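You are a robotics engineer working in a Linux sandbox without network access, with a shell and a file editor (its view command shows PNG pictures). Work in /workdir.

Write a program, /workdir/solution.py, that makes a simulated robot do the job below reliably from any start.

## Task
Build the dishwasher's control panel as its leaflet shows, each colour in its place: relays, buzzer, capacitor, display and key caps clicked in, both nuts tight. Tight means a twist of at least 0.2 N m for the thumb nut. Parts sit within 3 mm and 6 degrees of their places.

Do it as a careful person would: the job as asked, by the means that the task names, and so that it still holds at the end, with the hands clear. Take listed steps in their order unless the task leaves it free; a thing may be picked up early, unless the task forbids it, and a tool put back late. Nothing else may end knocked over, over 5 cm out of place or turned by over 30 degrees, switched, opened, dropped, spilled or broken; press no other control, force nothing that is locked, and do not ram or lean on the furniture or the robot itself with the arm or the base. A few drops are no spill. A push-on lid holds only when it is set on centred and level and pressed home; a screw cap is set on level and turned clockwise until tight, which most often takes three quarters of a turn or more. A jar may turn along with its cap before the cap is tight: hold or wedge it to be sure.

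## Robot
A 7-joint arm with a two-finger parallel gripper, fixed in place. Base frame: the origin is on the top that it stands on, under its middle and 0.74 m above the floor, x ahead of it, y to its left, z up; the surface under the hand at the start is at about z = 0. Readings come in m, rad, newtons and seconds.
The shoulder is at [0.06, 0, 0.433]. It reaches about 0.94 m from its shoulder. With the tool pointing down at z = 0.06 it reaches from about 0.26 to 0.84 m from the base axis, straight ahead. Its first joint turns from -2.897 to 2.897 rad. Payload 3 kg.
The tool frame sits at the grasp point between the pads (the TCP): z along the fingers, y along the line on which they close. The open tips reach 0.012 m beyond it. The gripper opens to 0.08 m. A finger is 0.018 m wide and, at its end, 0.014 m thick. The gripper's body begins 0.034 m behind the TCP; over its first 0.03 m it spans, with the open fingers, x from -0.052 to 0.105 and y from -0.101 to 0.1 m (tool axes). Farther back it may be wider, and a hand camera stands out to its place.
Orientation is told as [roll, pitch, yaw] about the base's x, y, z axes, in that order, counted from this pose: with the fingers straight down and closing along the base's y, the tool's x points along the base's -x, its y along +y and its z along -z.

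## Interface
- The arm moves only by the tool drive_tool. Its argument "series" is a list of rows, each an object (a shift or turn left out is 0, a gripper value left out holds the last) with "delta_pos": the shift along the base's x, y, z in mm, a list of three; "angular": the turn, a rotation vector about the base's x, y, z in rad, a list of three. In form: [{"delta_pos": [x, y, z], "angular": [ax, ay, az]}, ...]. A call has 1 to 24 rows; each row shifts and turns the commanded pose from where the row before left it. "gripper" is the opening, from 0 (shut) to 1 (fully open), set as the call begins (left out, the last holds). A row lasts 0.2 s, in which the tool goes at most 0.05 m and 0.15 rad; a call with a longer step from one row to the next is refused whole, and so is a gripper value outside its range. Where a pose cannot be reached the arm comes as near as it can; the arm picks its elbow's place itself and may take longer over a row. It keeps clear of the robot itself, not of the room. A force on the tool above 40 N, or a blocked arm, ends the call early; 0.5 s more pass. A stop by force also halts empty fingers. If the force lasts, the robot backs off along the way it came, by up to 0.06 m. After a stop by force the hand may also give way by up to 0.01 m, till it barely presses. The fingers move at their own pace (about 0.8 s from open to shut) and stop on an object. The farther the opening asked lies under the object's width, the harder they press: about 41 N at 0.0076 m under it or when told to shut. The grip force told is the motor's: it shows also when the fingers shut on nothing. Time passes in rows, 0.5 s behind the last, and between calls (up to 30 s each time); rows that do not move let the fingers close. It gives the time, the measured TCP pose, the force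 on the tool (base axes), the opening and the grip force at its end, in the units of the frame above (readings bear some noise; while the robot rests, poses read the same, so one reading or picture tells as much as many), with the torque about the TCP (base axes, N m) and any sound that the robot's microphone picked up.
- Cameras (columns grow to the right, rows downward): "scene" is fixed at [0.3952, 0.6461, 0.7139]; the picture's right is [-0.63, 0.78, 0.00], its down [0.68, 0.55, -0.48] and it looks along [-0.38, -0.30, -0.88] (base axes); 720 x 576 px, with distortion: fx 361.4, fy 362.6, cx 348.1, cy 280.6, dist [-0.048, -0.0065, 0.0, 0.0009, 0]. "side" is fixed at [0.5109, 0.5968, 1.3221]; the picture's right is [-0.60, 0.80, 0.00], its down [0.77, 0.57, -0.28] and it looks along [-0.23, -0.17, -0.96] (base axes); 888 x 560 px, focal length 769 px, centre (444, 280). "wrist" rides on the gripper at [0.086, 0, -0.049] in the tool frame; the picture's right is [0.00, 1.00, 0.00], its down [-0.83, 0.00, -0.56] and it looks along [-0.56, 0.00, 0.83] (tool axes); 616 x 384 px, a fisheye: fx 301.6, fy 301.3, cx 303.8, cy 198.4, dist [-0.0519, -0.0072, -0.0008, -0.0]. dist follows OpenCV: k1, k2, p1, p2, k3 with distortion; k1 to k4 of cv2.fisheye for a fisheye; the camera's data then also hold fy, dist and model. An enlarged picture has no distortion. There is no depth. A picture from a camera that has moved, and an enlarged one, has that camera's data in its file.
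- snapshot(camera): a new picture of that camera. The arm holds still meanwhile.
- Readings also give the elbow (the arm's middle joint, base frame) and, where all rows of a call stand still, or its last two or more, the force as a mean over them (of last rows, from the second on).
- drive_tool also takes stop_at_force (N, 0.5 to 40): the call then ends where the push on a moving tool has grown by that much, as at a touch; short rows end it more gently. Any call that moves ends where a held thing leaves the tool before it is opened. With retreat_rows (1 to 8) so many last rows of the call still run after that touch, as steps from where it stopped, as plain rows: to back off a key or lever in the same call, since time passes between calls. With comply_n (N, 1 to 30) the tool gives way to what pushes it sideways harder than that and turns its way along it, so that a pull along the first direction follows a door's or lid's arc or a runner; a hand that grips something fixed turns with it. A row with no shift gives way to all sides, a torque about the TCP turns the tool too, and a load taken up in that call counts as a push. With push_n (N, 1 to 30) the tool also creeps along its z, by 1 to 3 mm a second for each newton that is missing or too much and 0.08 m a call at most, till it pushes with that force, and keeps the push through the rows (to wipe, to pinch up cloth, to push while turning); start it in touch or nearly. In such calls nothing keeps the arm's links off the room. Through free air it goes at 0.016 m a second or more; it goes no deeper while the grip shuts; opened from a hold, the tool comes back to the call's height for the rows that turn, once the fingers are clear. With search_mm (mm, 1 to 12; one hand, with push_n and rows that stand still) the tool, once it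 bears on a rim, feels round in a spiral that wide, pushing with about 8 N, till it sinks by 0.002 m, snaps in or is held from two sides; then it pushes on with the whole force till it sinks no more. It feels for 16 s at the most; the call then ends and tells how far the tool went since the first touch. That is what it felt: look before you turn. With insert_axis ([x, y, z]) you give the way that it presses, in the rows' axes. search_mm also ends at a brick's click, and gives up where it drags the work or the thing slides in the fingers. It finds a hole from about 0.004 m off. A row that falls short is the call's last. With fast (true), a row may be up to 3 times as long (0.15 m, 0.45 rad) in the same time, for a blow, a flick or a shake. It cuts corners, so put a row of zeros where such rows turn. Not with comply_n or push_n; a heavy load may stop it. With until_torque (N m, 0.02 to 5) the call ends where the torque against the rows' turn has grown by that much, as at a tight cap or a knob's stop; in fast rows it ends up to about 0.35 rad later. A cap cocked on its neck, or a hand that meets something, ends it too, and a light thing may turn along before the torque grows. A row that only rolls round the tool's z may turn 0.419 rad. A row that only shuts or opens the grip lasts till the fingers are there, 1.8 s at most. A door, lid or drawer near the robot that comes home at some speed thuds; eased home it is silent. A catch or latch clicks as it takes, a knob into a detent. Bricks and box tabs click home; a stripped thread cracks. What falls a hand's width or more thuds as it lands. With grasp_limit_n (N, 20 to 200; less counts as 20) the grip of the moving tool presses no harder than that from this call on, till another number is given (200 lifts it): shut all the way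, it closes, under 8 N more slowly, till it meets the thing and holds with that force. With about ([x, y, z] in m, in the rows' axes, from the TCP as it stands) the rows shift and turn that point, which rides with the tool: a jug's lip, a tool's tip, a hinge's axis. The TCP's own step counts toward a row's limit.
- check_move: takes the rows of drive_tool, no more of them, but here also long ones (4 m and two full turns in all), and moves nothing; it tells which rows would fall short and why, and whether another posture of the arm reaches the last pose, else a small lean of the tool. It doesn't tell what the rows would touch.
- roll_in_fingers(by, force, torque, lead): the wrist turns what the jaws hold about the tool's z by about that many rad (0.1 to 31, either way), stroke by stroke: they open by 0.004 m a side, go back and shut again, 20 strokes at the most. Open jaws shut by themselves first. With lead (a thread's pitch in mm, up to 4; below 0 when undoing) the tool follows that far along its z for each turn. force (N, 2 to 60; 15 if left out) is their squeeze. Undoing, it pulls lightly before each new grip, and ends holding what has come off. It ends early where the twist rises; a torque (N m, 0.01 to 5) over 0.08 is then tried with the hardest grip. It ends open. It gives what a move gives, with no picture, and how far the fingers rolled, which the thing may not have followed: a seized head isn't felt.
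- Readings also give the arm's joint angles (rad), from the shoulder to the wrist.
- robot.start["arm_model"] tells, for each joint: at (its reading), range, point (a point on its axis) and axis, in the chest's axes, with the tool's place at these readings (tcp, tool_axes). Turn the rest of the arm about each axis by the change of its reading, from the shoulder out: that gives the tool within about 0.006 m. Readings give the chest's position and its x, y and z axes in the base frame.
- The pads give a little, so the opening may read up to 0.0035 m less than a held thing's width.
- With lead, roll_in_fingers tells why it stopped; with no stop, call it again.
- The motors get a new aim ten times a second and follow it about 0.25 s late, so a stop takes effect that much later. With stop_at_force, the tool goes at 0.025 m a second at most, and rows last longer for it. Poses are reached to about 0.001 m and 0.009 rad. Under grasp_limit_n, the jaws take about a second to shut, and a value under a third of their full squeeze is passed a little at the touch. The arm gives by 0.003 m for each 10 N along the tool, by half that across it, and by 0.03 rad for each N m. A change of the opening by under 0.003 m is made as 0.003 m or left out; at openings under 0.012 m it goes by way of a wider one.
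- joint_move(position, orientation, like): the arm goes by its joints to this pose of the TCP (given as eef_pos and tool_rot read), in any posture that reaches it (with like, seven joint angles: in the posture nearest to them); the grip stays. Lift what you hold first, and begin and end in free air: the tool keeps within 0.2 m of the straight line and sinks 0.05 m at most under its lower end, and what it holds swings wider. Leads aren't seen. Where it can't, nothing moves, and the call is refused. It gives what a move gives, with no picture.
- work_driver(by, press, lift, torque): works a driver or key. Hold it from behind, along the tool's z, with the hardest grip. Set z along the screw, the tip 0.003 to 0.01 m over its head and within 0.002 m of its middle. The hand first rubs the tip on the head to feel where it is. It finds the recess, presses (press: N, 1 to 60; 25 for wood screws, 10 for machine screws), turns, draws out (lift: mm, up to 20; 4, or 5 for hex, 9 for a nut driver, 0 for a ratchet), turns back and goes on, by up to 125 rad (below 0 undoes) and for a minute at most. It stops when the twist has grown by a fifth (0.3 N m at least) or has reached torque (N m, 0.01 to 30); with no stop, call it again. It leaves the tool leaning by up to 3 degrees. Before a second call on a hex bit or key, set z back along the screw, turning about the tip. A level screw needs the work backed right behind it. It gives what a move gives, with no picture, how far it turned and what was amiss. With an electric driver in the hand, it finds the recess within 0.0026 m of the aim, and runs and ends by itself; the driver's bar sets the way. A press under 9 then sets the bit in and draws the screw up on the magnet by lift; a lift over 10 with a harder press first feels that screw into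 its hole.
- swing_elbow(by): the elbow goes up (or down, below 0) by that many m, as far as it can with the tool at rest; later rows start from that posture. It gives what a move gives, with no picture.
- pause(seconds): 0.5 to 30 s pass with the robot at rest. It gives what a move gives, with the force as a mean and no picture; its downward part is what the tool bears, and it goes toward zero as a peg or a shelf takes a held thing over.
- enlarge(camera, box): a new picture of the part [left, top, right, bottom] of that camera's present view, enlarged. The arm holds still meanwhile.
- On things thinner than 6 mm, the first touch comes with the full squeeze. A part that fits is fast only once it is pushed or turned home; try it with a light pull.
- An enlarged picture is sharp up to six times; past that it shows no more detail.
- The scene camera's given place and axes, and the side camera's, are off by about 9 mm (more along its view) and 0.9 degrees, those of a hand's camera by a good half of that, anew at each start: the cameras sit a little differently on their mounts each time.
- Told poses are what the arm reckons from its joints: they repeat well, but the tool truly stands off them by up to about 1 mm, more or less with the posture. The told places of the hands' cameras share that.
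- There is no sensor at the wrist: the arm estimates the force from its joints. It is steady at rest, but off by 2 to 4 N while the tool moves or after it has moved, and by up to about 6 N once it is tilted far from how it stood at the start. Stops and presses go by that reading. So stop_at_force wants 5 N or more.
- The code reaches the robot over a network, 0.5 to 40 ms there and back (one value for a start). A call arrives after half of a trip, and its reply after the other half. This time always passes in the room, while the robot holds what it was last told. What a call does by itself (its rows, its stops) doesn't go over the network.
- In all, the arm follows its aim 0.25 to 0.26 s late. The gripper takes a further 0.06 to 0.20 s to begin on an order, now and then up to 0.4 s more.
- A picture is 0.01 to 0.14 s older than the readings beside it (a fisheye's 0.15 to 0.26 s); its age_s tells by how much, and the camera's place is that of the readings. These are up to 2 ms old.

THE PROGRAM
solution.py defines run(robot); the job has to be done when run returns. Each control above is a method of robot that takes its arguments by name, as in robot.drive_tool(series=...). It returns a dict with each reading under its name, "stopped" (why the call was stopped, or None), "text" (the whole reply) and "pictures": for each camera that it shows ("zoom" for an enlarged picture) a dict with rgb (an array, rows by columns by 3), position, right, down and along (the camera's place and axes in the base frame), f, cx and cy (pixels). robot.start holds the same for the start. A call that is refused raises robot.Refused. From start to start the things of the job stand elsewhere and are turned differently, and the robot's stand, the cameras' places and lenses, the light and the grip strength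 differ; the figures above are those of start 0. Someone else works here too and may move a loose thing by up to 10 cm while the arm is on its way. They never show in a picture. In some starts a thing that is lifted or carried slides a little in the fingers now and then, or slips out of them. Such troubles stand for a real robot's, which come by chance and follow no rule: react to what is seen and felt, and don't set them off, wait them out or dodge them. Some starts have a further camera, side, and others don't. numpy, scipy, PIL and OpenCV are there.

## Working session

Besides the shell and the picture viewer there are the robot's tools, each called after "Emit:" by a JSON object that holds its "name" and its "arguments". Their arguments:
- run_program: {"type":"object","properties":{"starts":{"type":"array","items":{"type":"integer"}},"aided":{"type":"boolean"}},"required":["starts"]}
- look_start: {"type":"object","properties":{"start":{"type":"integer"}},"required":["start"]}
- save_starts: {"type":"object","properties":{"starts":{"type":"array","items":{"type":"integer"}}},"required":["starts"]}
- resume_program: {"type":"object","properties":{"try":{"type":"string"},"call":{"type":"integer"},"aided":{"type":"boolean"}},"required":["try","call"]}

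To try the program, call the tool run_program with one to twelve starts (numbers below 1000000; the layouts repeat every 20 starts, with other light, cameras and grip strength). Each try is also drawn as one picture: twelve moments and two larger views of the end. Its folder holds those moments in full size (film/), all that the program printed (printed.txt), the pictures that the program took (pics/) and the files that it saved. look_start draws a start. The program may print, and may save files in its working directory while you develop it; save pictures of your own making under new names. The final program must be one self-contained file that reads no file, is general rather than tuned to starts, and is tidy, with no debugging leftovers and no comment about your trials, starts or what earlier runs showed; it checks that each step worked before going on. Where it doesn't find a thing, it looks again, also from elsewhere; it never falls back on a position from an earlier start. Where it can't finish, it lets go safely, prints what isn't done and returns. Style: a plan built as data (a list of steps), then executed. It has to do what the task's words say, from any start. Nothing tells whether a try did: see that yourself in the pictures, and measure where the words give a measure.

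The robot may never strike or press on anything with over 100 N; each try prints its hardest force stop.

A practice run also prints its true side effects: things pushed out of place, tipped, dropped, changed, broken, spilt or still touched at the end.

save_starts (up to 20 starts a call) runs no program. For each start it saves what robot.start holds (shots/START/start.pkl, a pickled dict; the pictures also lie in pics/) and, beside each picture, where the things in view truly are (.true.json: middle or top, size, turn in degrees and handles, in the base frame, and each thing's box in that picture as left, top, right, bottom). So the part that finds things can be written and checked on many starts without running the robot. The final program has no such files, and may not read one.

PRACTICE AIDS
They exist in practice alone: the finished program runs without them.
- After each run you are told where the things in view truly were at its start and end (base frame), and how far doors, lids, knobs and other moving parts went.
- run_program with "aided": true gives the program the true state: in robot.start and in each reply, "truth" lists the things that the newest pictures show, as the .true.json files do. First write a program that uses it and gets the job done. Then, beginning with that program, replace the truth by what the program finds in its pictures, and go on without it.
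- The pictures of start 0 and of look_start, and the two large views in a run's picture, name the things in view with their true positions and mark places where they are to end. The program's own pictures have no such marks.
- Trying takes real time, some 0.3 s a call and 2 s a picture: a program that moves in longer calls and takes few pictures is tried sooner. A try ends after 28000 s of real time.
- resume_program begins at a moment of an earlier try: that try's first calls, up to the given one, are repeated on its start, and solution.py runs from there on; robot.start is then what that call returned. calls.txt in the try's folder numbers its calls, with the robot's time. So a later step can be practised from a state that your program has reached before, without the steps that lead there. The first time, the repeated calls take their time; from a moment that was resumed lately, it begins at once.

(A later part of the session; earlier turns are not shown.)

```bash
cd /workdir && cat src/k_work.py src/z_main.py; cat dev/notes.py dev/build.py dev/show.sh
```

```text
# ---------------------------------------------------------------- handling parts

TOUCH = 8.0
SNAP_FORCE = 30.0
NUT_OPENING = 0.034
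NUT_TORQUE = 0.3
TIGHT_PLAY = 35 * DEG
MOST_TURNING = 65.0
DARINGS = np.array([0, 0, 0, 0, 0, 0.7, 0.7, 1.4, 1.4, 2, 2]) * MM


class Fitter(Worker):
    """Takes parts, turns them upright and mounts them."""

    def refit(self, part):
        """Trues the poses of a lying part and its neighbours by a close picture; tells whether it lies as was thought."""
        if part.kind.small and part.aloft():
            return True
        old, view = part.pose, self.picture()
        seen = self.find_small([view], 0.11, np.r_[old[:2, 3], 0])
        if not part.kind.small:
            play = [0.004, 0.004, 0.0003, 0, 0, 0.02] + part.tumbled * np.array([0, 0, 0.002, 0.02, 0.02, 0])
            pose, match = fit(part.kind.shape, [self.screens(view, part)], old, play, 0.008)
            part.score = match
            if match > 0.45:
                part.pose, seen = pose, [part]
        note('refit', part.name, part.score if part in seen else 0, between(old, part.pose), view=view, shapes=[(part.kind.shape, part.pose)])
        way, spin = between(old, part.pose)
        if part not in seen:
            part.lose()
        elif norm(way) < 0.008 and norm(spin) < 0.2:
            return True
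        self.planner.barred.append(self.arm.aim)
        return False

    def reach(self, stance):
        self.travel(stance.q)
        if not self.arm.can_slide(stance.tool):
            self.planner.barred.append(stance.tool)
            raise Trouble('the arm cannot go down there')

    def take(self, part, move):
        """Grips the part as planned and lifts it; tells False if the part was not as expected."""
        self.arm.jaws(move.width + JAW_PLAY + 0.003)
        self.reach(move.pick)
        if not self.refit(part):
            return False
        tool = part.pose @ move.grasp
        hover = shift(*(move.pick.hover - move.pick.tool)[:3, 3]) @ tool
        obstacles = self.scene.obstacles(*[part] * part.kind.small) + TABLE
        for play in (0.012, 0.008, JAW_PLAY):
            gap = self.planner.body(move.width + play).clearance(blend(hover, tool, np.linspace(0, 1, 6)), obstacles).min()
            if gap > LEAST_GAP:
                break
        if gap < 0:
            return False
        self.arm.jaws(move.width + play)
        self.slide(hover)
        self.way_out = hover
        if not self.slide(tool, 0.003, stop_at_force=TOUCH) and norm(between(self.arm.pose, tool)[0]) > 0.002:
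            self.planner.barred.append(tool)
            part.lose()
            raise Trouble(f'the hand met something on its way to the {part.name}')
        self.arm.jaws(0)
        note('grip', part.name, self.arm.gap, move.width, between(tool, self.arm.pose))
        if self.arm.gap < move.width - 0.0025 and not move.square:
            twist = wrap(heading(tool, Y) - heading(levelled(part.pose)), np.pi / 2)
            part.pose = shift(*part.pose[:3, 3]) @ turn(Z, twist) @ shift(*-part.pose[:3, 3]) @ part.pose
        if abs(self.arm.gap + 0.001 - np.ptp(carry(inverse(tool) @ part.pose, part.kind.held_points)[:, Y])) > 0.0028:
            part.lose()
            raise Trouble(f'the grip on the {part.name} is not as planned')
        self.held, self.width, self.lie = part, self.arm.gap, settled(part.kind, part.pose)
        self.grasp = inverse(part.pose) @ self.arm.pose @ shift(y=-(inverse(tool) @ self.arm.pose)[Y, 3])
        self.slide(hover, 0.005)
        self.way_out = None
        return True

    def see_grasp(self, view):
        """Trues the pose of the held part in the fingers, taking it to have slid only if the picture clearly says so."""
        part, best = self.held, (0.45, self.held.pose)
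        self.screens(view, part)
        doubts = np.arange(3) * (0.1 if part.kind.small else 0.05)
        for doubt, (along, down, spin) in zip(doubts, ((0.1, 0.3, 0.001), (1.5, 3, 0.001), (4, 5, 0.15))):
            play = [along * MM, 0.5 * MM, down * MM, 0.003, spin, 0.003]
            pose, match = fit(part.kind.shape, [view], part.pose, play, 0.002 + 1.5 * down * MM, self.arm.pose)
            note('  grasp', doubt, match, between(inverse(self.grasp), inverse(self.arm.pose) @ pose))
            if match - doubt > best[0]:
                best = (match - doubt, pose)
        note('in hand', part.name, best[0], between(inverse(self.grasp), inverse(self.arm.pose) @ best[1]), view=view, shapes=[(part.kind.shape, best[1])])
        sight = (best[1][:3, 3] - view.eye) / norm(best[1][:3, 3] - view.eye)
        depths = np.linspace(-0.008, 0.008, 81)
        ways = (best[1] - part.pose)[:3, 3] + np.outer(depths, sight)
        ways -= np.outer(ways @ self.arm.pose[:3, Y], self.arm.pose[:3, Y])
        oddness = ((norm(ways[:, :2]) / 0.8) ** 2 + (ways[:, Z] / np.where(ways[:, Z] < 0, 2, 0.7)) ** 2
                   + (depths * norm(part.kind.points).max() / 0.04) ** 2)
        part.pose = shift(*(part.pose - best[1])[:3, 3] + ways[np.argmin(oddness)]) @ best[1]
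        self.grasp = inverse(part.pose) @ self.arm.pose

    def let_go(self, pose):
        """Opens the fingers a little and leaves the held part at this pose."""
        part, self.held = self.held, None
        part.pose = pose
        self.arm.jaws(self.arm.gap + JAW_PLAY + 0.001)
        self.back_off()

    def back_off(self):
        if self.way_out is not None:
            way_out, self.way_out = self.way_out, None
            self.slide(way_out, 0.006)

    def set_down(self, place):
        """Carries the held part to a stance on the table and leaves it there."""
        part = self.held
        self.reach(place)
        view = self.picture()
        self.see_grasp(view)
        self.find_small([view], 0.11, place.tool[:3, 3] * [1, 1, 0])
        landed = part.kind.grounded(place.tool @ inverse(self.grasp))
        if self.body().clearance(place.tool[None], self.scene.obstacles(part))[0] < 0:
            raise Trouble(f'the spot for the {part.name} is taken')
        self.way_out = place.hover
        self.slide(shift(z=-0.001) @ landed @ self.grasp, 0.002, stop_at_force=TOUCH)
        note('set down', part.name, self.arm.stopped[:20], between(landed, part.pose), round(np.arccos(abs(part.pose[Z, :3]).max()) / DEG))
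        if part.pose[Z, 3] > landed[Z, 3] + 0.006:
            self.planner.barred.append(place.tool)
            raise Trouble(f'the {part.name} met something on its way down')
        pose = settled(part.kind, part.pose)
        if pose[Z, Z] < -0.9 and part.ends_alike():
            pose = pose @ turn(X, np.pi)
        self.let_go(pose)

    def shift_part(self, part, move):
        if self.take(part, move):
            self.set_down(move.place)

    def rake(self, part, rake):
        self.arm.jaws(rake.opening)
        self.reach(rake.start)
        old = part.pose
        if not self.refit(part):
            return
        tool = shift(*(part.pose - old)[:3, 3]) @ rake.start.tool
        self.way_out = rake.start.hover
        if not self.slide(tool, 0.003, stop_at_force=TOUCH) and not rake.on_top:
            self.planner.barred.append(tool)
            raise Trouble(f'the fingers found no room behind the {part.name}')
        if rake.on_top:
            self.slide(shift(z=-0.008) @ tool, 0.001, stop_at_force=TOUCH)
            tool = shift(z=-0.0015) @ self.arm.pose
            self.slide(tool)
        self.slide(shift(*rake.stroke) @ tool, 0.003, stop_at_force=15)
        note('rake', part.name, rake.on_top, rake.opening, rake.stroke * 1000, between(tool, self.arm.pose), self.arm.force)
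        part.pose = shift(*(self.arm.pose - tool)[:2, 3]) @ part.pose
        rise = (rake.start.hover - rake.start.tool)[:3, 3]
        self.way_out = shift(*rise - 0.003 * rake.stroke / norm(rake.stroke)) @ self.arm.pose
        self.back_off()
        part.lose()

    def make_way(self, part, plan):
        """Does one thing toward a grip that suits the part's seat."""
        planner = self.planner
        lying = part.pose[Z, Z] < 0.9
        move = lying and planner.to_stand(part) or part.kind.small and planner.aside(part)
        if move:
            return self.shift_part(part, move)
        near = sorted((other for other in self.scene.loose() if other is not part and other.pose is not None),
                      key=lambda other: part.boxes().distance(other.pose[:3, 3]).min())[:4]
        for count in range(1, len(near) + 1):
            if plan(near[:count]) or part.kind.small and planner.aside(part, near[:count]):
                move = planner.aside(near[count - 1])
                if move:
                    return self.shift_part(near[count - 1], move)
        old, chosen = part.pose, None
        for rake in list(itertools.islice(planner.rakes(part), 12)):
            part.pose = shift(*0.8 * rake.stroke) @ old
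            works = plan(near) or planner.aside(part, near)
            part.pose, chosen = old, rake if works or not chosen else chosen
            if works:
                break
        if chosen is None:
            return planner.barred.clear()
        swept = shift(*np.outer(np.linspace(0, 1, 6), chosen.stroke).T)
        for other in near:
            move = part.boxes().clearance(swept, other.boxes()).min() < 0.002 and planner.aside(other)
            if move:
                return self.shift_part(other, move)
        return self.rake(part, chosen)

    def bring(self, part, lifts, rises):
        """Takes the part and holds it over its seat; gives the transfer."""
        plan = lambda without=(): self.planner.to_seat(part, lifts, rises, without)
        for daring in DARINGS:
            self.planner.daring = daring
            if part.pose is None:
                self.locate(part)
            move = None if part.kind.small and part.aloft() else plan()
            if move is None:
                self.make_way(part, plan)
            elif self.take(part, move):
                self.planner.daring, self.arm.snapped = 0.0, False
                self.reach(move.place)
                return move
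        raise Trouble(f'the {part.name} could not be brought to its seat')

    def line_up(self, part, move):
        """Looks at the held part; gives its pose at its seat."""
        self.see_grasp(self.picture())
        seat = self.scene.panel @ part.seat
        return seat @ turn(Z, heading(inverse(seat) @ move.goal))

    def hover_at(self, pose):
        """Brings the held part to this pose, which is then the way out."""
        self.slide(pose @ self.grasp)
        self.way_out = self.arm.aim

    def feel_in(self, search):
        """Pushes the held part lightly down and feels round for its seat; tells whether something held it."""
        self.arm.call('drive_tool', series=still(3), push_n=10, search_mm=search, insert_axis=[0, 0, -1], stop_at_force=25)
        self.arm.aim = self.arm.pose
        note('feel', self.arm.stopped[18:60], self.arm.force)
        self.check_grip()
        return bool(self.arm.stopped)

    def lower(self, seat, lift, entry):
        """Lowers the held part till it is by the lift short of its seat, or at least past the entry's height."""
        part, goal = self.held, shift(z=lift - 0.001) @ seat
        for search in (3, 5, None):
            self.slide(goal @ self.grasp, 0.002, stop_at_force=TOUCH)
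            note('lower', part.name, lift, self.arm.stopped[:20], between(seat, part.pose), self.arm.force)
            if self.arm.snapped or part.pose[Z, 3] - seat[Z, 3] < entry:
                return
            if search:
                above = shift(z=0.004) @ self.arm.pose
                if self.feel_in(search):
                    goal = shift(z=(goal - part.pose)[Z, 3]) @ part.pose
                else:
                    self.slide(shift(z=(above - self.arm.pose)[Z, 3]) @ self.arm.pose)
                    self.slide(above)
        raise Trouble(f'the {part.name} does not go into its place')

    def inspect(self, part, play):
        """The pose at which a picture shows a part near its seat, or None."""
        view = self.screens(self.picture(), part)
        pose, match = fit(part.kind.shape, [view], part.pose, play, 0.005, self.scene.panel)
        note('seated', part.name, match, between(self.scene.panel @ part.seat, pose), view=view, shapes=[(part.kind.shape, pose)])
        return pose if match > 0.45 else None

    def lower_onto_studs(self, part):
        entry = STUD_TOP * MM - part.seat[Z, 3] - (0.024 if part.kind is FASCIA else 0)
        rise = STUD_TOP * MM - part.seat[Z, 3] + 0.01
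        move = self.bring(part, (0, 0.003), (rise,))
        seat = self.line_up(part, move)
        lift, side_step = (move.goal - seat)[Z, 3], self.planner.side_step(part)
        self.hover_at(shift(z=lift + rise) @ side_step @ seat)
        for step in (side_step, np.eye(4)):
            if not self.slide(shift(z=entry + 0.0025) @ step @ seat @ self.grasp, 0.002, stop_at_force=TOUCH):
                raise Trouble(f'the {part.name} met something over the studs')
        note('low', between(seat, part.pose))
        self.lower(seat, lift, lift + 0.004)
        self.let_go(seat)
        pose = self.inspect(part, [0.001, 0.001, 0.003, 0.01, 0.01, 0.005])
        if pose is None or abs(carry(pose, part.kind.points) - carry(seat, part.kind.points)).max() > 0.0035:
            part.pose, part.tumbled = seat if pose is None else pose, True
            raise Trouble(f'the {part.name} does not lie flat in its place')

    def insert(self, part):
        """Sets the part into its socket."""
        is_cap = part.kind is KEY_CAP
        move = self.bring(part, (0.008, 0.004, 0) if is_cap else (0, 0.003), (0.028, 0.022))
        seat = self.line_up(part, move)
        lift = (move.goal - self.scene.panel @ part.seat)[Z, 3]
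        self.hover_at(shift(z=lift + (move.place.hover - move.place.tool)[Z, 3]) @ seat)
        self.lower(seat, lift, 0.013 if is_cap else 0.0038)
        if not (is_cap or self.arm.snapped or self.feel_in(3)):
            raise Trouble(f'the {part.name} is not in its socket')
        note('down', between(seat, part.pose), self.arm.snapped)
        part.in_seat = True
        self.let_go(seat)

    def click_in(self, part):
        if not part.in_seat:
            self.insert(part)
        if not self.arm.snapped:
            self.press(part)
        note('clicked', part.name, self.arm.snapped, truth_of(self, part))
        if not self.arm.snapped:
            part.top_known, part.tumbled, part.in_seat = True, True, False
            if not part.kind.mark:
                part.pose = part.pose @ turn(X, np.pi)
            raise Trouble(f'the {part.name} does not click in this way round')

    def press(self, part):
        """Presses a part home with the shut fingers' tips."""
        top = carry(part.pose, part.kind.points)[:, Z].max()
        yaws, tilts = (v.ravel() for v in np.meshgrid(np.arange(12) * np.pi / 6, TILTS[:7]))
        edges = shift(9 * MM * np.sign(tilts), 0, -TIP)
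        tools = shift(*part.pose[:2, 3], top) @ turn(Z, heading(self.scene.panel) + yaws) @ turn(Y, tilts) @ DOWN @ edges
        self.planner.postures = {}
        stance = self.planner.best_stance(tools, 3 * abs(tilts) + abs(np.sin(yaws)), hand(0), self.scene.obstacles(part),
                                          lambda tool: np.outer((0.03, 0.022), UP))
        if stance is None:
            raise Trouble(f'the {part.name} cannot be pressed')
        self.arm.jaws(0)
        self.reach(stance)
        self.way_out = stance.hover
        self.slide(shift(z=0.006) @ stance.tool, 0.003, stop_at_force=TOUCH)
        self.slide(shift(z=-0.012) @ stance.tool, 0.0007, stop_at_force=SNAP_FORCE)
        note('press', self.arm.stopped[:60], between(stance.tool, self.arm.pose), self.arm.force)
        self.back_off()

    def twist(self, start, angle, torque, spin_step=0.135):
        """One clockwise stroke on the nut between the fingers; tells whether the twist soon rose by the torque."""
        self.arm.jaws(0)
        if not 0.022 < self.arm.gap < 0.029:
            raise Trouble('the nut is not between the fingers')
        self.arm.slide(shift(z=-0.0015) @ start @ turn(Z, angle), spin_step=spin_step, until_torque=torque)
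        rose = 'torque grew' in self.arm.stopped and norm(between(start, self.arm.pose)[1]) < TIGHT_PLAY
        note('twist', rose, between(start, self.arm.pose), self.arm.gap, self.arm.force)
        self.arm.jaws(NUT_OPENING)
        self.arm.slide(start)
        return rose

    def screw_on(self, part):
        if not part.in_seat:
            move = self.bring(part, (0.006,), (0.028, 0.02))
            seat = self.line_up(part, move)
            self.hover_at(shift(z=0.024) @ seat)
            self.lower(seat, 0.003, 0.0105)
            self.let_go(seat)
            part.in_seat = True
        stance, angle = self.planner.turning(part, part.pose[:3, 3] + 0.0115 * UP)
        self.arm.jaws(NUT_OPENING)
        self.reach(stance)
        self.way_out = stance.hover
        self.slide(stance.tool, 0.002, stop_at_force=TOUCH)
        rises = []
        while sum(rises[-4:]) < 3 and rises.count(False) * angle < MOST_TURNING:
            rises.append(self.twist(stance.tool, angle, NUT_TORQUE))
        self.twist(stance.tool, min(angle, 1.4), 2 * NUT_TORQUE, 0.06)
        self.back_off()
        pose = self.inspect(part, [0.0003, 0.0003, 0.004, 0, 0, 0])
        note('nut', ''.join(str(int(r)) for r in rises), truth_of(self, part))
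        if pose is None:
            part.lose()
        if pose is None or pose[Z, 3] - part.pose[Z, 3] > 0.002:
            raise Trouble(f'the {part.name} is not screwed down')

    def recover(self):
        """Gets the hand free, and puts down what it holds."""
        self.planner.daring = 0.0
        if self.way_out is not None and not self.held:
            self.arm.jaws(self.arm.gap + JAW_PLAY)
        self.back_off()
        if self.held:
            place = self.planner.unloading(self.held, self.grasp, self.width, self.lie)
            if place is None:
                raise Trouble(f'there is no spot for the {self.held.name}')
            self.set_down(place)

    def withdraw(self):
        """Takes the hand well up and away from the work."""
        if self.scene.panel is not None:
            self.look_at(self.scene.panel[:3, 3], 0.3)


# ---------------------------------------------------------------- the job

def seat(x, y, z):
    return shift(x * MM, y * MM, z * MM)


PLAN = [
    (Fitter.lower_onto_studs, 'circuit board', BOARD, 'green', seat(0, 0, 18)),
    *((Fitter.click_in, f'{colour} relay', RELAY, colour, seat(*place, 31))
      for colour, place in zip(('black', 'blue', 'orange'), RELAYS)),
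    (Fitter.click_in, 'buzzer', BUZZER, 'black', seat(46, 21, 28.5)),
    (Fitter.click_in, 'capacitor', CAPACITOR, 'red', seat(83, 21, 31)),
    (Fitter.click_in, 'display', DISPLAY, 'black', seat(-72, -22, 32.5)),
    (Fitter.lower_onto_studs, 'fascia', FASCIA, 'white', seat(0, 0, 24)),
    *((Fitter.screw_on, f'{side} nut', NUT, 'yellow', seat(*place, 57.5)) for side, place in zip(('left', 'right'), STUDS)),
    *((Fitter.click_in, f'{colour} key cap', KEY_CAP, colour, seat(*place, 47.3))
      for colour, place in zip(('red', 'white', 'yellow', 'purple', 'green'), KEYS)),
]
ATTEMPTS = 16


def attempt(fitter, action, *arguments):
    """Tries an action till it works; tells whether it did."""
    for _ in range(ATTEMPTS):
        try:
            fitter.recover()
            action(fitter, *arguments)
            return True
        except Trouble as trouble:
            note('TROUBLE', str(trouble), '%.0fs' % (time.time() - NOTE['t0']))
    return False


def run(robot):
    parts = [Part(*step[1:]) for step in PLAN]
    fitter = Fitter(robot, parts)
    start_notes(fitter)
    if attempt(fitter, Fitter.survey):
        after_survey(fitter)
        for (action, *_), part in zip(PLAN, parts):
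            part.mounted = attempt(fitter, action, part)
            if not part.mounted:
                break
    attempt(fitter, Fitter.withdraw)
    missing = [part.name for part in parts if not part.mounted]
    print('Not mounted: ' + ', '.join(missing) if missing else 'The control panel is built.')
import pickle,time,os,re
np.set_printoptions(precision=1,suppress=True,linewidth=200)
NOTE={'n':0,'f':None,'t0':time.time()}
def _fmt(v):
    if isinstance(v,tuple) and len(v)==2 and isinstance(v[0],np.ndarray): return f'{v[0]*1000}mm {v[1]/DEG}deg'
    if isinstance(v,(float,np.floating)): return '%.4g'%v
    if isinstance(v,str) and len(v)>150: return ' | '.join(l for l in v.split('\n') if not re.match(r'(time_s|eef_pos|tool_rot|finger_gap|grasp_force|joint angles|elbow|chest|truth)',l))[:600]
    return str(v)
def note(*a,view=None,shapes=()):
    f=NOTE['f']; tag=''
    if view is not None:
        NOTE['n']+=1; tag='#%d'%NOTE['n']; im=view.picture['rgb'].copy()
        for shape,pose in shapes:
            if isinstance(shape,Solid): cv2.polylines(im,[np.rint(cv2.convexHull(view.project(carry(pose,shape.hull)).astype(np.float32)).clip(-9999,9999)*16).astype(np.int32)],True,(255,0,255),1,cv2.LINE_AA,4)
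            else:
                P=carry(pose,shape.edges[:,:3]); P=P[view.sees(P)&~shape.boxes.at(pose).hide(P,view.eye)]
                for p in view.project(P): cv2.circle(im,np.rint(p).astype(int).tolist(),1,(255,0,255),-1)
        cv2.putText(im,tag+' '+' '.join(map(_fmt,a[:3]))[:50],(4,16),0,.6,(0,255,255),1)
        cv2.imwrite('n%03d.jpg'%NOTE['n'],im[:,:,::-1])
        pickle.dump(dict(a=a,picture=view.picture,tool=view.tool,gap=view.gap,correction=f.correction,screens=(view.screens.poses,view.screens.halves),poses=[p for s,p in shapes],truth=NOTE.get('truth'),table=f.scene.table_shade),open('n%03d.pkl'%NOTE['n'],'wb'))
    with open('log.txt','a') as o: o.write(f'c{NOTE["calls"]} {tag} '+' '.join(map(_fmt,a))+'\n')
def start_notes(f):
    NOTE['f']=f; NOTE['calls']=0; old=f.arm.call
    def call(control,**k):
        q0=f.arm.q; r=old(control,**k); NOTE['calls']+=1; NOTE['last']=r
        if control in ('joint_move','drive_tool'):
            with open('moves.txt','a') as o: o.write(repr((NOTE['calls'],control,q0.tolist(),f.arm.q.tolist(),np.round(k.get('like',0),3).tolist(),f.arm.gap))+'\n')
        if r.get('pictures'): NOTE['truth']=r.get('truth')
        if r.get('stopped') and 'as much as was asked' not in r['stopped'] and 'it sank' not in r['stopped'] and 'torque grew' not in r['stopped']: note('STOP',control,r['stopped'][:80],f.arm.force)
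        if 'heard' in r['text'] and r.get('heard')!='snap': note('HEARD',control,r.get('heard'))
        return r
    f.arm.call=call
    import builtins
    globals()['print']=lambda *a: (builtins.print(*a),note('PRINT',*a,'%.0fs'%(time.time()-NOTE['t0'])))
def after_survey(f):
    s=f.scene
    pickle.dump((s.panel,s.leaflet),open('scene.pkl','wb'))
    note('survey',s.panel[:3,3]*1000,heading(s.panel)/DEG,between(np.eye(4),f.correction),[p.name for p in s.parts if p.pose is None],'%.0fs'%(time.time()-NOTE['t0']))
def truth_of(f,part):
    if 'truth' not in f.arm.robot.start: return ''
    r=f.arm.call('snapshot',camera='wrist')
    return str([(t['name'],t['centre'],t['yaw'],t.get('tilt')) for t in r['truth'] if norm(np.array(t['centre'][:2])-part.pose[:2,3])<.02 and 'board' not in t['name'] and 'fascia' not in t['name']])
def dump_fallen(part,views,spots,pose):
    f=NOTE['f']; NOTE['k']=NOTE.get('k',0)+1
    pickle.dump(dict(name=part.name,spots=spots,pose=pose,truth=NOTE.get('truth'),table=f.scene.table_shade,correction=f.correction,panel=f.scene.panel,parts=[(p.name,p.pose,p.mounted) for p in f.scene.parts],views=[(v.picture,v.tool,v.gap,v.screens.poses,v.screens.halves) for v in views]),open('f%03d.pkl'%NOTE['k'],'wb'))
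    if views: note('ledge',part.name,NOTE['k'],None if pose is None else pose[:3,3]*1000,view=views[0],shapes=[] if pose is None else [(part.kind.shape,pose)])
import sys,glob
src=''.join(open(f).read() for f in sorted(glob.glob('/workdir/src/[a-z]_*.py')))
if len(sys.argv)>1: src+='\n\n'+''.join(open(f).read() for f in sys.argv[1:])
open('/workdir/solution.py','w').write(src)
compile(src,'solution.py','exec'); print(src.count('\n'),'lines')
show () 
{ 
    awk -v a=$2 -v b=$3 '{n=substr($1,2)+0} n>=a&&n<=b' runs/031_start$1/log.txt | grep -v "REFUSED\|  grasp\|  fallen" | sed -E 's/ +/ /g; s/\[ /[/g; s/ \]/]/g; s/-?0\. /0 /g; s/-?0\.\]/0]/g; s/stopped in row/row/; s/the force on the tool/F/' | cut -c1-${4:-150}
}
```

```bash
cd /workdir; python3 dev/build.py dev/notes.py; cat dev/t29.py
```

```text
2084 lines
import sys,glob,pickle,re,numpy as np
for r in sys.argv[1:]:
    last=None; log=open(r+'/log.txt').read()
    for f in sorted(glob.glob(r+'/n*.pkl')):
        d=pickle.load(open(f,'rb')); t=[t for t in d['truth'] or [] if 'leaflet' in t['name']]
        if not t: continue
        c=np.array(t[0]['centre']); n=int(f[-7:-4]); call=re.search(r'(c\d+) #%d '%n,log).group(1)
        if last is not None and np.linalg.norm(c-last[0])>.0019: print(r[5:],last[1],last[2],'->',call,d['a'][:2],np.round((c-last[0])*1000))
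        last=(c,call,d['a'][:2])
```

Emit:
{"name": "run_program", "arguments": {"starts": [51,55,47,52,54,56,45,43], "aided": true}}

```text
start 51: the program ran to its end; ended at 1601 s after 930 calls; force stops 1, the hardest at 40 N; side effects: none; picture: runs/032_start51/film.png
truly, at the start (base frame, m): circuit board middle [0.272, 0.118, 0.012], turned 32.0 degrees; panel fascia middle [-0.152, -0.301, 0.021], turned -118.0 degrees; black relay middle [0.442, -0.019, 0.011], turned -97.0 degrees; blue relay middle [0.439, -0.169, 0.011], turned 112.0 degrees; orange relay middle [0.548, -0.097, 0.011], turned 74.0 degrees; display module middle [0.227, -0.367, 0.012], turned -172.0 degrees; round buzzer middle [0.342, -0.226, 0.008], turned 43.0 degrees; brown capacitor middle [0.364, -0.1, 0.007], turned 93.0 degrees; red key cap middle [0.277, -0.231, 0.008], turned -76.0 degrees; white key cap middle [0.16, -0.54, 0.008], turned -93.0 degrees; yellow key cap middle [0.042, -0.558, 0.008], turned 101.0 degrees; purple key cap middle [0.209, -0.633, 0.008], turned 40.0 degrees; green key cap middle [0.289, -0.29, 0.008], turned -85.0 degrees; thumb nut middle [0.161, -0.322, 0.008], turned -117.0 degrees; thumb nut middle [0.137, -0.417, 0.008], turned 128.0 degrees
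truly, at the end (base frame, m): circuit board middle [0.172, -0.173, 0.03], turned -135.0 degrees; panel fascia middle [0.171, -0.172, 0.045], turned -135.0 degrees; black relay middle [0.253, -0.121, 0.031], turned -134.0 degrees; blue relay middle [0.232, -0.142, 0.031], turned 45.0 degrees; orange relay middle [0.211, -0.163, 0.031], turned 45.0 degrees; display module middle [0.206, -0.105, 0.033], turned -135.0 degrees; red key cap middle [0.171, -0.141, 0.047], turned 45.0 degrees; white key cap middle [0.15, -0.162, 0.047], turned -134.0 degrees; yellow key cap middle [0.129, -0.183, 0.047], turned -135.0 degrees; purple key cap middle [0.107, -0.204, 0.047], turned 45.0 degrees; green key cap middle [0.086, -0.225, 0.047], turned -135.0 degrees; thumb nut middle [0.252, -0.086, 0.058], turned 124.0 degrees; thumb nut middle [0.101, -0.268, 0.057], turned -9.0 degrees; panel leaflet middle [0.404, -0.398, 0.133], turned -133.0 degrees
The control panel is built.

start 55: the program ran to its end; ended at 2142 s after 1271 calls; force stops 1, the hardest at 40 N; side effects: none; picture: runs/032_start55/film.png
truly, at the start (base frame, m): circuit board middle [0.155, 0.378, 0.012], turned -176.0 degrees; panel fascia middle [0.156, -0.219, 0.021], turned -91.0 degrees; black relay middle [0.414, 0.241, 0.011], turned -34.0 degrees; blue relay middle [0.426, 0.302, 0.011], turned -168.0 degrees; orange relay middle [0.578, 0.39, 0.011], turned 98.0 degrees; display module middle [0.181, 0.503, 0.012], turned -54.0 degrees; round buzzer middle [0.389, 0.499, 0.008], turned 38.0 degrees; brown capacitor middle [0.365, 0.201, 0.007], turned 168.0 degrees; red key cap middle [0.261, -0.217, 0.008], turned -59.0 degrees; white key cap middle [0.43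, -0.04, 0.008], turned -93.0 degrees; yellow key cap middle [0.338, -0.093, 0.008], turned 65.0 degrees; purple key cap middle [0.37, 0.032, 0.008], turned -7.0 degrees; green key cap middle [0.384, 0.133, 0.008], turned -18.0 degrees; thumb nut middle [0.352, -0.234, 0.008], turned 157.0 degrees; thumb nut middle [0.248, -0.302, 0.008], turned -6.0 degrees
truly, at the end (base frame, m): circuit board middle [0.242, 0.099, 0.03], turned -90.0 degrees; panel fascia middle [0.242, 0.099, 0.045], turned -90.0 degrees; display module middle [0.219, 0.171, 0.033], turned -90.0 degrees; red key cap middle [0.219, 0.121, 0.047], turned -92.0 degrees; white key cap middle [0.219, 0.091, 0.047], turned 90.0 degrees; yellow key cap middle [0.219, 0.061, 0.047], turned 92.0 degrees; purple key cap middle [0.219, 0.031, 0.047], turned 88.0 degrees; green key cap middle [0.219, 0.001, 0.047], turned -89.0 degrees; thumb nut middle [0.261, -0.018, 0.057], turned 66.0 degrees; thumb nut middle [0.239, 0.218, 0.058], turned -101.0 degrees; panel leaflet middle [0.57, 0.085, 0.133], turned -90.0 degrees
The control panel is built.

start 47: the program ran to its end; ended at 1786 s after 1096 calls; force stops 0; side effects: none; picture: runs/032_start47/film.png
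truly, at the start (base frame, m): circuit board middle [0.221, 0.162, 0.012], turned 108.0 degrees; panel fascia middle [0.133, -0.518, 0.021], turned -103.0 degrees; black relay middle [0.398, -0.122, 0.011], turned 25.0 degrees; blue relay middle [0.363, -0.238, 0.011], turned 146.0 degrees; orange relay middle [0.526, 0.1, 0.011], turned -92.0 degrees; display module middle [0.394, 0.096, 0.012], turned -65.0 degrees; round buzzer middle [0.355, -0.18, 0.008], turned -150.0 degrees; brown capacitor middle [0.067, -0.19, 0.007], turned 151.0 degrees; red key cap middle [0.376, -0.393, 0.008], turned 17.0 degrees; white key cap middle [0.451, -0.605, 0.008], turned 172.0 degrees; yellow key cap middle [0.255, -0.388, 0.008], turned 123.0 degrees; purple key cap middle [0.306, -0.611, 0.008], turned 103.0 degrees; green key cap middle [0.348, -0.345, 0.008], turned -117.0 degrees; thumb nut middle [0.336, -0.468, 0.008], turned -2.0 degrees; thumb nut middle [0.49, -0.521, 0.008], turned 117.0 degrees; chipped impeller middle [0.203, -0.75, 0.011], turned -90.0 degrees
truly, at the end (base frame, m): circuit board middle [0.244, -0.2, 0.03], turned -90.0 degrees; panel fascia middle [0.244, -0.2, 0.045], turned -90.0 degrees; black relay middle [0.265, -0.106, 0.031], turned 90.0 degrees; blue relay middle [0.265, -0.136, 0.031], turned -90.0 degrees; display module middle [0.221, -0.128, 0.033], turned -90.0 degrees; round buzzer middle [0.265, -0.246, 0.029], turned -180.0 degrees; red key cap middle [0.221, -0.178, 0.047], turned -90.0 degrees; white key cap middle [0.221, -0.208, 0.047], turned -88.0 degrees; yellow key cap middle [0.221, -0.238, 0.047], turned 89.0 degrees; purple key cap middle [0.221, -0.268, 0.047], turned -92.0 degrees; green key cap middle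 [0.221, -0.298, 0.047], turned -92.0 degrees; thumb nut middle [0.239, -0.082, 0.058], turned -93.0 degrees; thumb nut middle [0.261, -0.318, 0.057], turned 19.0 degrees; panel leaflet middle [0.55, -0.201, 0.133], turned -90.0 degrees
The control panel is built.

start 52: the program ran to its end; ended at 1527 s after 881 calls; force stops 0; side effects: none; picture: runs/032_start52/film.png
truly, at the start (base frame, m): circuit board middle [0.29, 0.166, 0.012], turned 93.0 degrees; panel fascia middle [0.157, -0.505, 0.021], turned -108.0 degrees; black relay middle [0.207, -0.001, 0.011], turned -81.0 degrees; blue relay middle [0.343, -0.048, 0.011], turned -6.0 degrees; orange relay middle [0.385, -0.334, 0.011], turned 115.0 degrees; display module middle [0.523, 0.121, 0.012], turned -22.0 degrees; round buzzer middle [0.462, 0.108, 0.008], turned -6.0 degrees; brown capacitor middle [0.339, -0.101, 0.007], turned -102.0 degrees; red key cap middle [0.357, -0.405, 0.008], turned 28.0 degrees; white key cap middle [0.282, -0.628, 0.008], turned 61.0 degrees; yellow key cap middle [0.305, -0.462, 0.008], turned 2.0 degrees; purple key cap middle [0.347, -0.268, 0.008], turned 18.0 degrees; green key cap middle [0.412, -0.225, 0.008], turned -62.0 degrees; thumb nut middle [0.33, -0.176, 0.008], turned 67.0 degrees; thumb nut middle [0.353, -0.465, 0.008], turned -43.0 degrees; panel leaflet middle [0.572, -0.2, 0.133], turned -90.0 degrees
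truly, at the end (base frame, m): circuit board middle [0.244, -0.2, 0.03], turned -90.0 degrees; panel fascia middle [0.244, -0.2, 0.044], turned -90.0 degrees; blue relay middle [0.265, -0.136, 0.031], turned 90.0 degrees; orange relay middle [0.265, -0.166, 0.031], turned 90.0 degrees; display module middle [0.221, -0.128, 0.033], turned -90.0 degrees; red key cap middle [0.221, -0.178, 0.047], turned 90.0 degrees; white key cap middle [0.221, -0.208, 0.047], turned 89.0 degrees; yellow key cap middle [0.221, -0.238, 0.047], turned 89.0 degrees; purple key cap middle [0.221, -0.268, 0.047], turned 89.0 degrees; green key cap middle [0.221, -0.298, 0.047], turned -92.0 degrees; thumb nut middle [0.239, -0.082, 0.058], turned -10.0 degrees; thumb nut middle [0.261, -0.318, 0.057], turned -147.0 degrees; panel leaflet middle [0.578, -0.198, 0.133], turned -89.0 degrees
The control panel is built.

start 54: the program ran to its end; ended at 1688 s after 991 calls; force stops 2, the hardest at 40 N; side effects: none; picture: runs/032_start54/film.png
truly, at the start (base frame, m): circuit board middle [0.301, 0.17, 0.012], turned -129.0 degrees; panel fascia middle [-0.047, -0.287, 0.021], turned -118.0 degrees; black relay middle [0.454, -0.043, 0.011], turned 97.0 degrees; blue relay middle [0.541, 0.23, 0.011], turned -102.0 degrees; orange relay middle [0.566, -0.046, 0.011], turned -139.0 degrees; display module middle [0.5, -0.023, 0.012], turned -51.0 degrees; round buzzer middle [0.423, -0.088, 0.008], turned -56.0 degrees; brown capacitor middle [0.457, -0.164, 0.007], turned 176.0 degrees; red key cap middle [0.12, -0.524, 0.008], turned -43.0 degrees; white key cap middle [0.155, -0.453, 0.008], turned -57.0 degrees; yellow key cap middle [0.255,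 -0.217, 0.008], turned 140.0 degrees; purple key cap middle [0.344, -0.205, 0.008], turned -142.0 degrees; green key cap middle [0.193, -0.291, 0.008], turned 107.0 degrees; thumb nut middle [0.213, -0.391, 0.008], turned -95.0 degrees; thumb nut middle [0.139, -0.268, 0.008], turned -141.0 degrees; panel leaflet middle [0.475, -0.334, 0.133], turned -135.0 degrees
truly, at the end (base frame, m): circuit board middle [0.242, -0.101, 0.03], turned -135.0 degrees; panel fascia middle [0.242, -0.101, 0.045], turned -135.0 degrees; orange relay middle [0.281, -0.092, 0.031], turned -135.0 degrees; display module middle [0.277, -0.034, 0.033], turned -135.0 degrees; red key cap middle [0.242, -0.07, 0.047], turned -135.0 degrees; white key cap middle [0.22, -0.091, 0.047], turned -136.0 degrees; yellow key cap middle [0.199, -0.112, 0.047], turned -135.0 degrees; purple key cap middle [0.178, -0.133, 0.047], turned 45.0 degrees; green key cap middle [0.157, -0.154, 0.047], turned -135.0 degrees; thumb nut middle [0.323, -0.015, 0.058], turned 124.0 degrees; thumb nut middle [0.172, -0.197, 0.057], turned 80.0 degrees; panel leaflet middle [0.476, -0.334, 0.133], turned -135.0 degrees
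The control panel is built.

start 56: the program ran to its end; ended at 1680 s after 937 calls; force stops 1, the hardest at 55 N; side effects: none; picture: runs/032_start56/film.png
truly, at the start (base frame, m): circuit board middle [0.129, 0.768, 0.012], turned 89.0 degrees; panel fascia middle [0.204, 0.028, 0.021], turned -90.0 degrees; black relay middle [0.375, 0.431, 0.011], turned 128.0 degrees; blue relay middle [0.35, 0.486, 0.011], turned -44.0 degrees; orange relay middle [0.394, 0.617, 0.011], turned 19.0 degrees; display module middle [0.125, 0.402, 0.012], turned -26.0 degrees; round buzzer middle [0.411, 0.678, 0.008], turned 95.0 degrees; brown capacitor middle [0.535, 0.679, 0.007], turned -6.0 degrees; red key cap middle [0.396, 0.334, 0.008], turned 0.0 degrees; white key cap middle [0.398, 0.182, 0.008], turned 6.0 degrees; yellow key cap middle [0.205, 0.197, 0.008], turned -35.0 degrees; purple key cap middle [0.425, 0.381, 0.008], turned 23.0 degrees; green key cap middle [0.347, 0.323, 0.008], turned 153.0 degrees; thumb nut middle [0.506, 0.056, 0.008], turned -89.0 degrees; thumb nut middle [0.403, 0.236, 0.008], turned 113.0 degrees
truly, at the end (base frame, m): circuit board middle [0.243, 0.4, 0.03], turned -90.0 degrees; panel fascia middle [0.243, 0.4, 0.045], turned -90.0 degrees; black relay middle [0.264, 0.494, 0.031], turned -90.0 degrees; blue relay middle [0.264, 0.464, 0.031], turned 90.0 degrees; orange relay middle [0.264, 0.434, 0.031], turned -90.0 degrees; display module middle [0.22, 0.472, 0.033], turned -90.0 degrees; round buzzer middle [0.264, 0.354, 0.029], turned 80.0 degrees; brown capacitor middle [0.264, 0.317, 0.031], turned -112.0 degrees; red key cap middle [0.22, 0.422, 0.047], turned -88.0 degrees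; white key cap middle [0.22, 0.392, 0.047], turned -87.0 degrees; yellow key cap middle [0.22, 0.362, 0.047], turned 91.0 degrees; purple key cap middle [0.22, 0.332, 0.047], turned -91.0 degrees; green key cap middle [0.22, 0.302, 0.047], turned 92.0 degrees; thumb nut middle [0.261, 0.282, 0.057], turned 172.0 degrees; thumb nut middle [0.239, 0.518, 0.058], turned 23.0 degrees; panel leaflet middle [0.568, 0.413, 0.133], turned -91.0 degrees
The control panel is built.

start 45: the program ran to its end; ended at 3122 s after 1771 calls; force stops 0; side effects: none; picture: runs/032_start45/film.png
truly, at the start (base frame, m): circuit board middle [0.079, 0.507, 0.012], turned 70.0 degrees; panel fascia middle [0.215, -0.1, 0.021], turned -102.0 degrees; black relay middle [0.377, 0.476, 0.011], turned -44.0 degrees; blue relay middle [0.4, 0.391, 0.011], turned -27.0 degrees; orange relay middle [0.285, 0.557, 0.011], turned 95.0 degrees; display module middle [0.327, 0.321, 0.012], turned 105.0 degrees; round buzzer middle [0.304, 0.504, 0.008], turned 14.0 degrees; brown capacitor middle [0.162, 0.2, 0.007], turned -140.0 degrees; red key cap middle [0.373, 0.085, 0.008], turned 155.0 degrees; white key cap middle [0.418, -0.068, 0.008], turned -98.0 degrees; yellow key cap middle [0.387, 0.29, 0.008], turned 36.0 degrees; purple key cap middle [0.453, -0.018, 0.008], turned 14.0 degrees; green key cap middle [0.358, 0.195, 0.008], turned -119.0 degrees; thumb nut middle [0.418, -0.121, 0.008], turned 176.0 degrees; thumb nut middle [0.348, 0.001, 0.008], turned -92.0 degrees; panel leaflet middle [0.572, 0.25, 0.133], turned -90.0 degrees
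truly, at the end (base frame, m): circuit board middle [0.243, 0.251, 0.03], turned -90.0 degrees; panel fascia middle [0.243, 0.251, 0.044], turned -90.0 degrees; black relay middle [0.264, 0.345, 0.031], turned -90.0 degrees; blue relay middle [0.264, 0.315, 0.031], turned 90.0 degrees; orange relay middle [0.264, 0.285, 0.031], turned -90.0 degrees; display module middle [0.22, 0.323, 0.033], turned -90.0 degrees; round buzzer middle [0.264, 0.205, 0.029], turned -166.0 degrees; red key cap middle [0.22, 0.273, 0.047], turned 90.0 degrees; white key cap middle [0.22, 0.243, 0.047], turned -90.0 degrees; yellow key cap middle [0.22, 0.213, 0.047], turned -91.0 degrees; purple key cap middle [0.22, 0.183, 0.047], turned 90.0 degrees; green key cap middle [0.22, 0.153, 0.047], turned -90.0 degrees; thumb nut middle [0.261, 0.132, 0.057], turned 73.0 degrees; thumb nut middle [0.239, 0.368, 0.057], turned 165.0 degrees; panel leaflet middle [0.572, 0.251, 0.133], turned -90.0 degrees
Not mounted: green key cap

start 43: the program ran to its end; ended at 3614 s after 1684 calls; force stops 4, the hardest at 129 N; side effects: none; picture: runs/032_start43/film.png
truly, at the start (base frame, m): circuit board middle [0.276, 0.069, 0.012], turned 156.0 degrees; panel fascia middle [-0.125, -0.333, 0.021], turned -158.0 degrees; black relay middle [0.538, -0.115, 0.011], turned -130.0 degrees; blue relay middle [0.474, 0.068, 0.011], turned -71.0 degrees; orange relay middle [0.531, -0.045, 0.011], turned -5.0 degrees; display module middle [0.301, -0.243, 0.012], turned -91.0 degrees; round buzzer middle [0.554, 0.016, 0.008], turned -166.0 degrees; brown capacitor middle [0.417, -0.021, 0.007], turned -125.0 degrees; red key cap middle [0.321, -0.172, 0.008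], turned 44.0 degrees; white key cap middle [0.16, -0.38, 0.008], turned 76.0 degrees; yellow key cap middle [0.091, -0.454, 0.008], turned 144.0 degrees; purple key cap middle [0.091, -0.365, 0.008], turned 179.0 degrees; green key cap middle [0.053, -0.544, 0.008], turned -15.0 degrees; thumb nut middle [0.247, -0.281, 0.008], turned -71.0 degrees; thumb nut middle [-0.047, -0.476, 0.008], turned -99.0 degrees; panel leaflet middle [0.404, -0.404, 0.133], turned -135.0 degrees
truly, at the end (base frame, m): circuit board middle [0.171, -0.172, 0.03], turned -135.0 degrees; panel fascia middle [0.172, -0.171, 0.045], turned -135.0 degrees; black relay middle [0.252, -0.12, 0.031], turned 45.0 degrees; blue relay middle [0.231, -0.141, 0.031], turned -135.0 degrees; orange relay middle [0.21, -0.163, 0.031], turned 45.0 degrees; display module middle [0.206, -0.105, 0.033], turned -135.0 degrees; round buzzer middle [0.153, -0.219, 0.029], turned -136.0 degrees; red key cap middle [0.172, -0.14, 0.047], turned -135.0 degrees; white key cap middle [0.15, -0.161, 0.047], turned 45.0 degrees; yellow key cap middle [0.091, -0.454, 0.008], turned 144.0 degrees; purple key cap middle [0.091, -0.365, 0.008], turned 179.0 degrees; green key cap middle [0.053, -0.544, 0.008], turned -15.0 degrees; thumb nut middle [0.252, -0.086, 0.058], turned 167.0 degrees; thumb nut middle [0.101, -0.268, 0.057], turned 116.0 degrees; panel leaflet middle [0.404, -0.404, 0.133], turned -135.0 degrees
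Not mounted: white key cap, yellow key cap, purple key cap, green key cap
```

```bash
cd /workdir && sed -i 's/runs\/031_start/runs\/${R:-032}_start/' dev/show.sh && . dev/show.sh && grep -n "STOP\|TROUBLE\|HEARD" runs/032_start43/log.txt | sed -E 's/ +/ /g' | cut -c1-190 | head -70
```

```text
81:c192 STOP drive_tool stopped in row 3: the force on the tool passed its limit at 40 N (the readings a [2.6 1.7 0.9]
109:c256 TROUBLE the fascia does not go into its place 353s
127:c294 TROUBLE the fascia does not go into its place 406s
255:c703 TROUBLE the white key cap does not click in this way round 1117s
257:c711 STOP drive_tool stopped in row 3: the force on the tool passed its limit at 129 N (the readings [1.1 1.7 2.9]
258:c711 HEARD drive_tool pop
259:c711 TROUBLE the white key cap slipped out of the fingers 1126s
281:c785 STOP drive_tool stopped in row 6: the held thing left the tool; the commanded pose is now the me [ 1.5 0.9 -3.8]
282:c785 TROUBLE the white key cap slipped out of the fingers 1409s
311:c871 STOP drive_tool stopped in row 4: the held thing left the tool; the commanded pose is now the me [-0.3 0.9 -2.4]
312:c871 TROUBLE the white key cap slipped out of the fingers 1792s
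350:c990 TROUBLE the white key cap does not click in this way round 2124s
352:c998 STOP drive_tool stopped in row 3: the force on the tool passed its limit at 126 N (the readings [ 0. -1.3 0.4]
353:c998 TROUBLE the white key cap slipped out of the fingers 2133s
365:c1029 STOP drive_tool stopped in row 5: the held thing left the tool; the commanded pose is now the me [ 1.2 -0.1 -1.4]
366:c1029 TROUBLE the white key cap slipped out of the fingers 2271s
378:c1060 STOP drive_tool stopped in row 4: the held thing left the tool; the commanded pose is now the me [-0.9 -0.3 -3.3]
379:c1060 TROUBLE the white key cap slipped out of the fingers 2398s
400:c1133 STOP drive_tool stopped in row 3: the held thing left the tool; the commanded pose is now the me [ 0.7 0.3 -2. ]
401:c1133 TROUBLE the white key cap slipped out of the fingers 2675s
450:c1265 TROUBLE the white key cap does not click in this way round 3140s
452:c1273 STOP drive_tool stopped in row 4: the held thing left the tool; the commanded pose is now the me [-1. 0.1 -0.8]
453:c1273 TROUBLE the white key cap slipped out of the fingers 3149s
473:c1348 STOP drive_tool stopped in row 3: the held thing left the tool; the commanded pose is now the me [-0.2 0.3 -2. ]
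474:c1348 TROUBLE the white key cap slipped out of the fingers 3430s
496:c1422 STOP drive_tool stopped in row 3: the force on the tool passed its limit at 43 N (the readings a [-0.3 0.2 -0.7]
497:c1422 TROUBLE the white key cap slipped out of the fingers 3719s
518:c1500 STOP drive_tool stopped in row 4: the held thing left the tool; the commanded pose is now the me [ 0.4 0.9 -1.4]
519:c1500 TROUBLE the white key cap slipped out of the fingers 4010s
548:c1587 STOP drive_tool stopped in row 3: the held thing left the tool; the commanded pose is now the me [ 1.3 2.3 -0.3]
549:c1587 TROUBLE the white key cap slipped out of the fingers 4406s
580:c1673 STOP drive_tool stopped in row 4: the held thing left the tool; the commanded pose is now the me [ 0.5 0.1 -0.6]
581:c1673 TROUBLE the white key cap slipped out of the fingers 4764s
```

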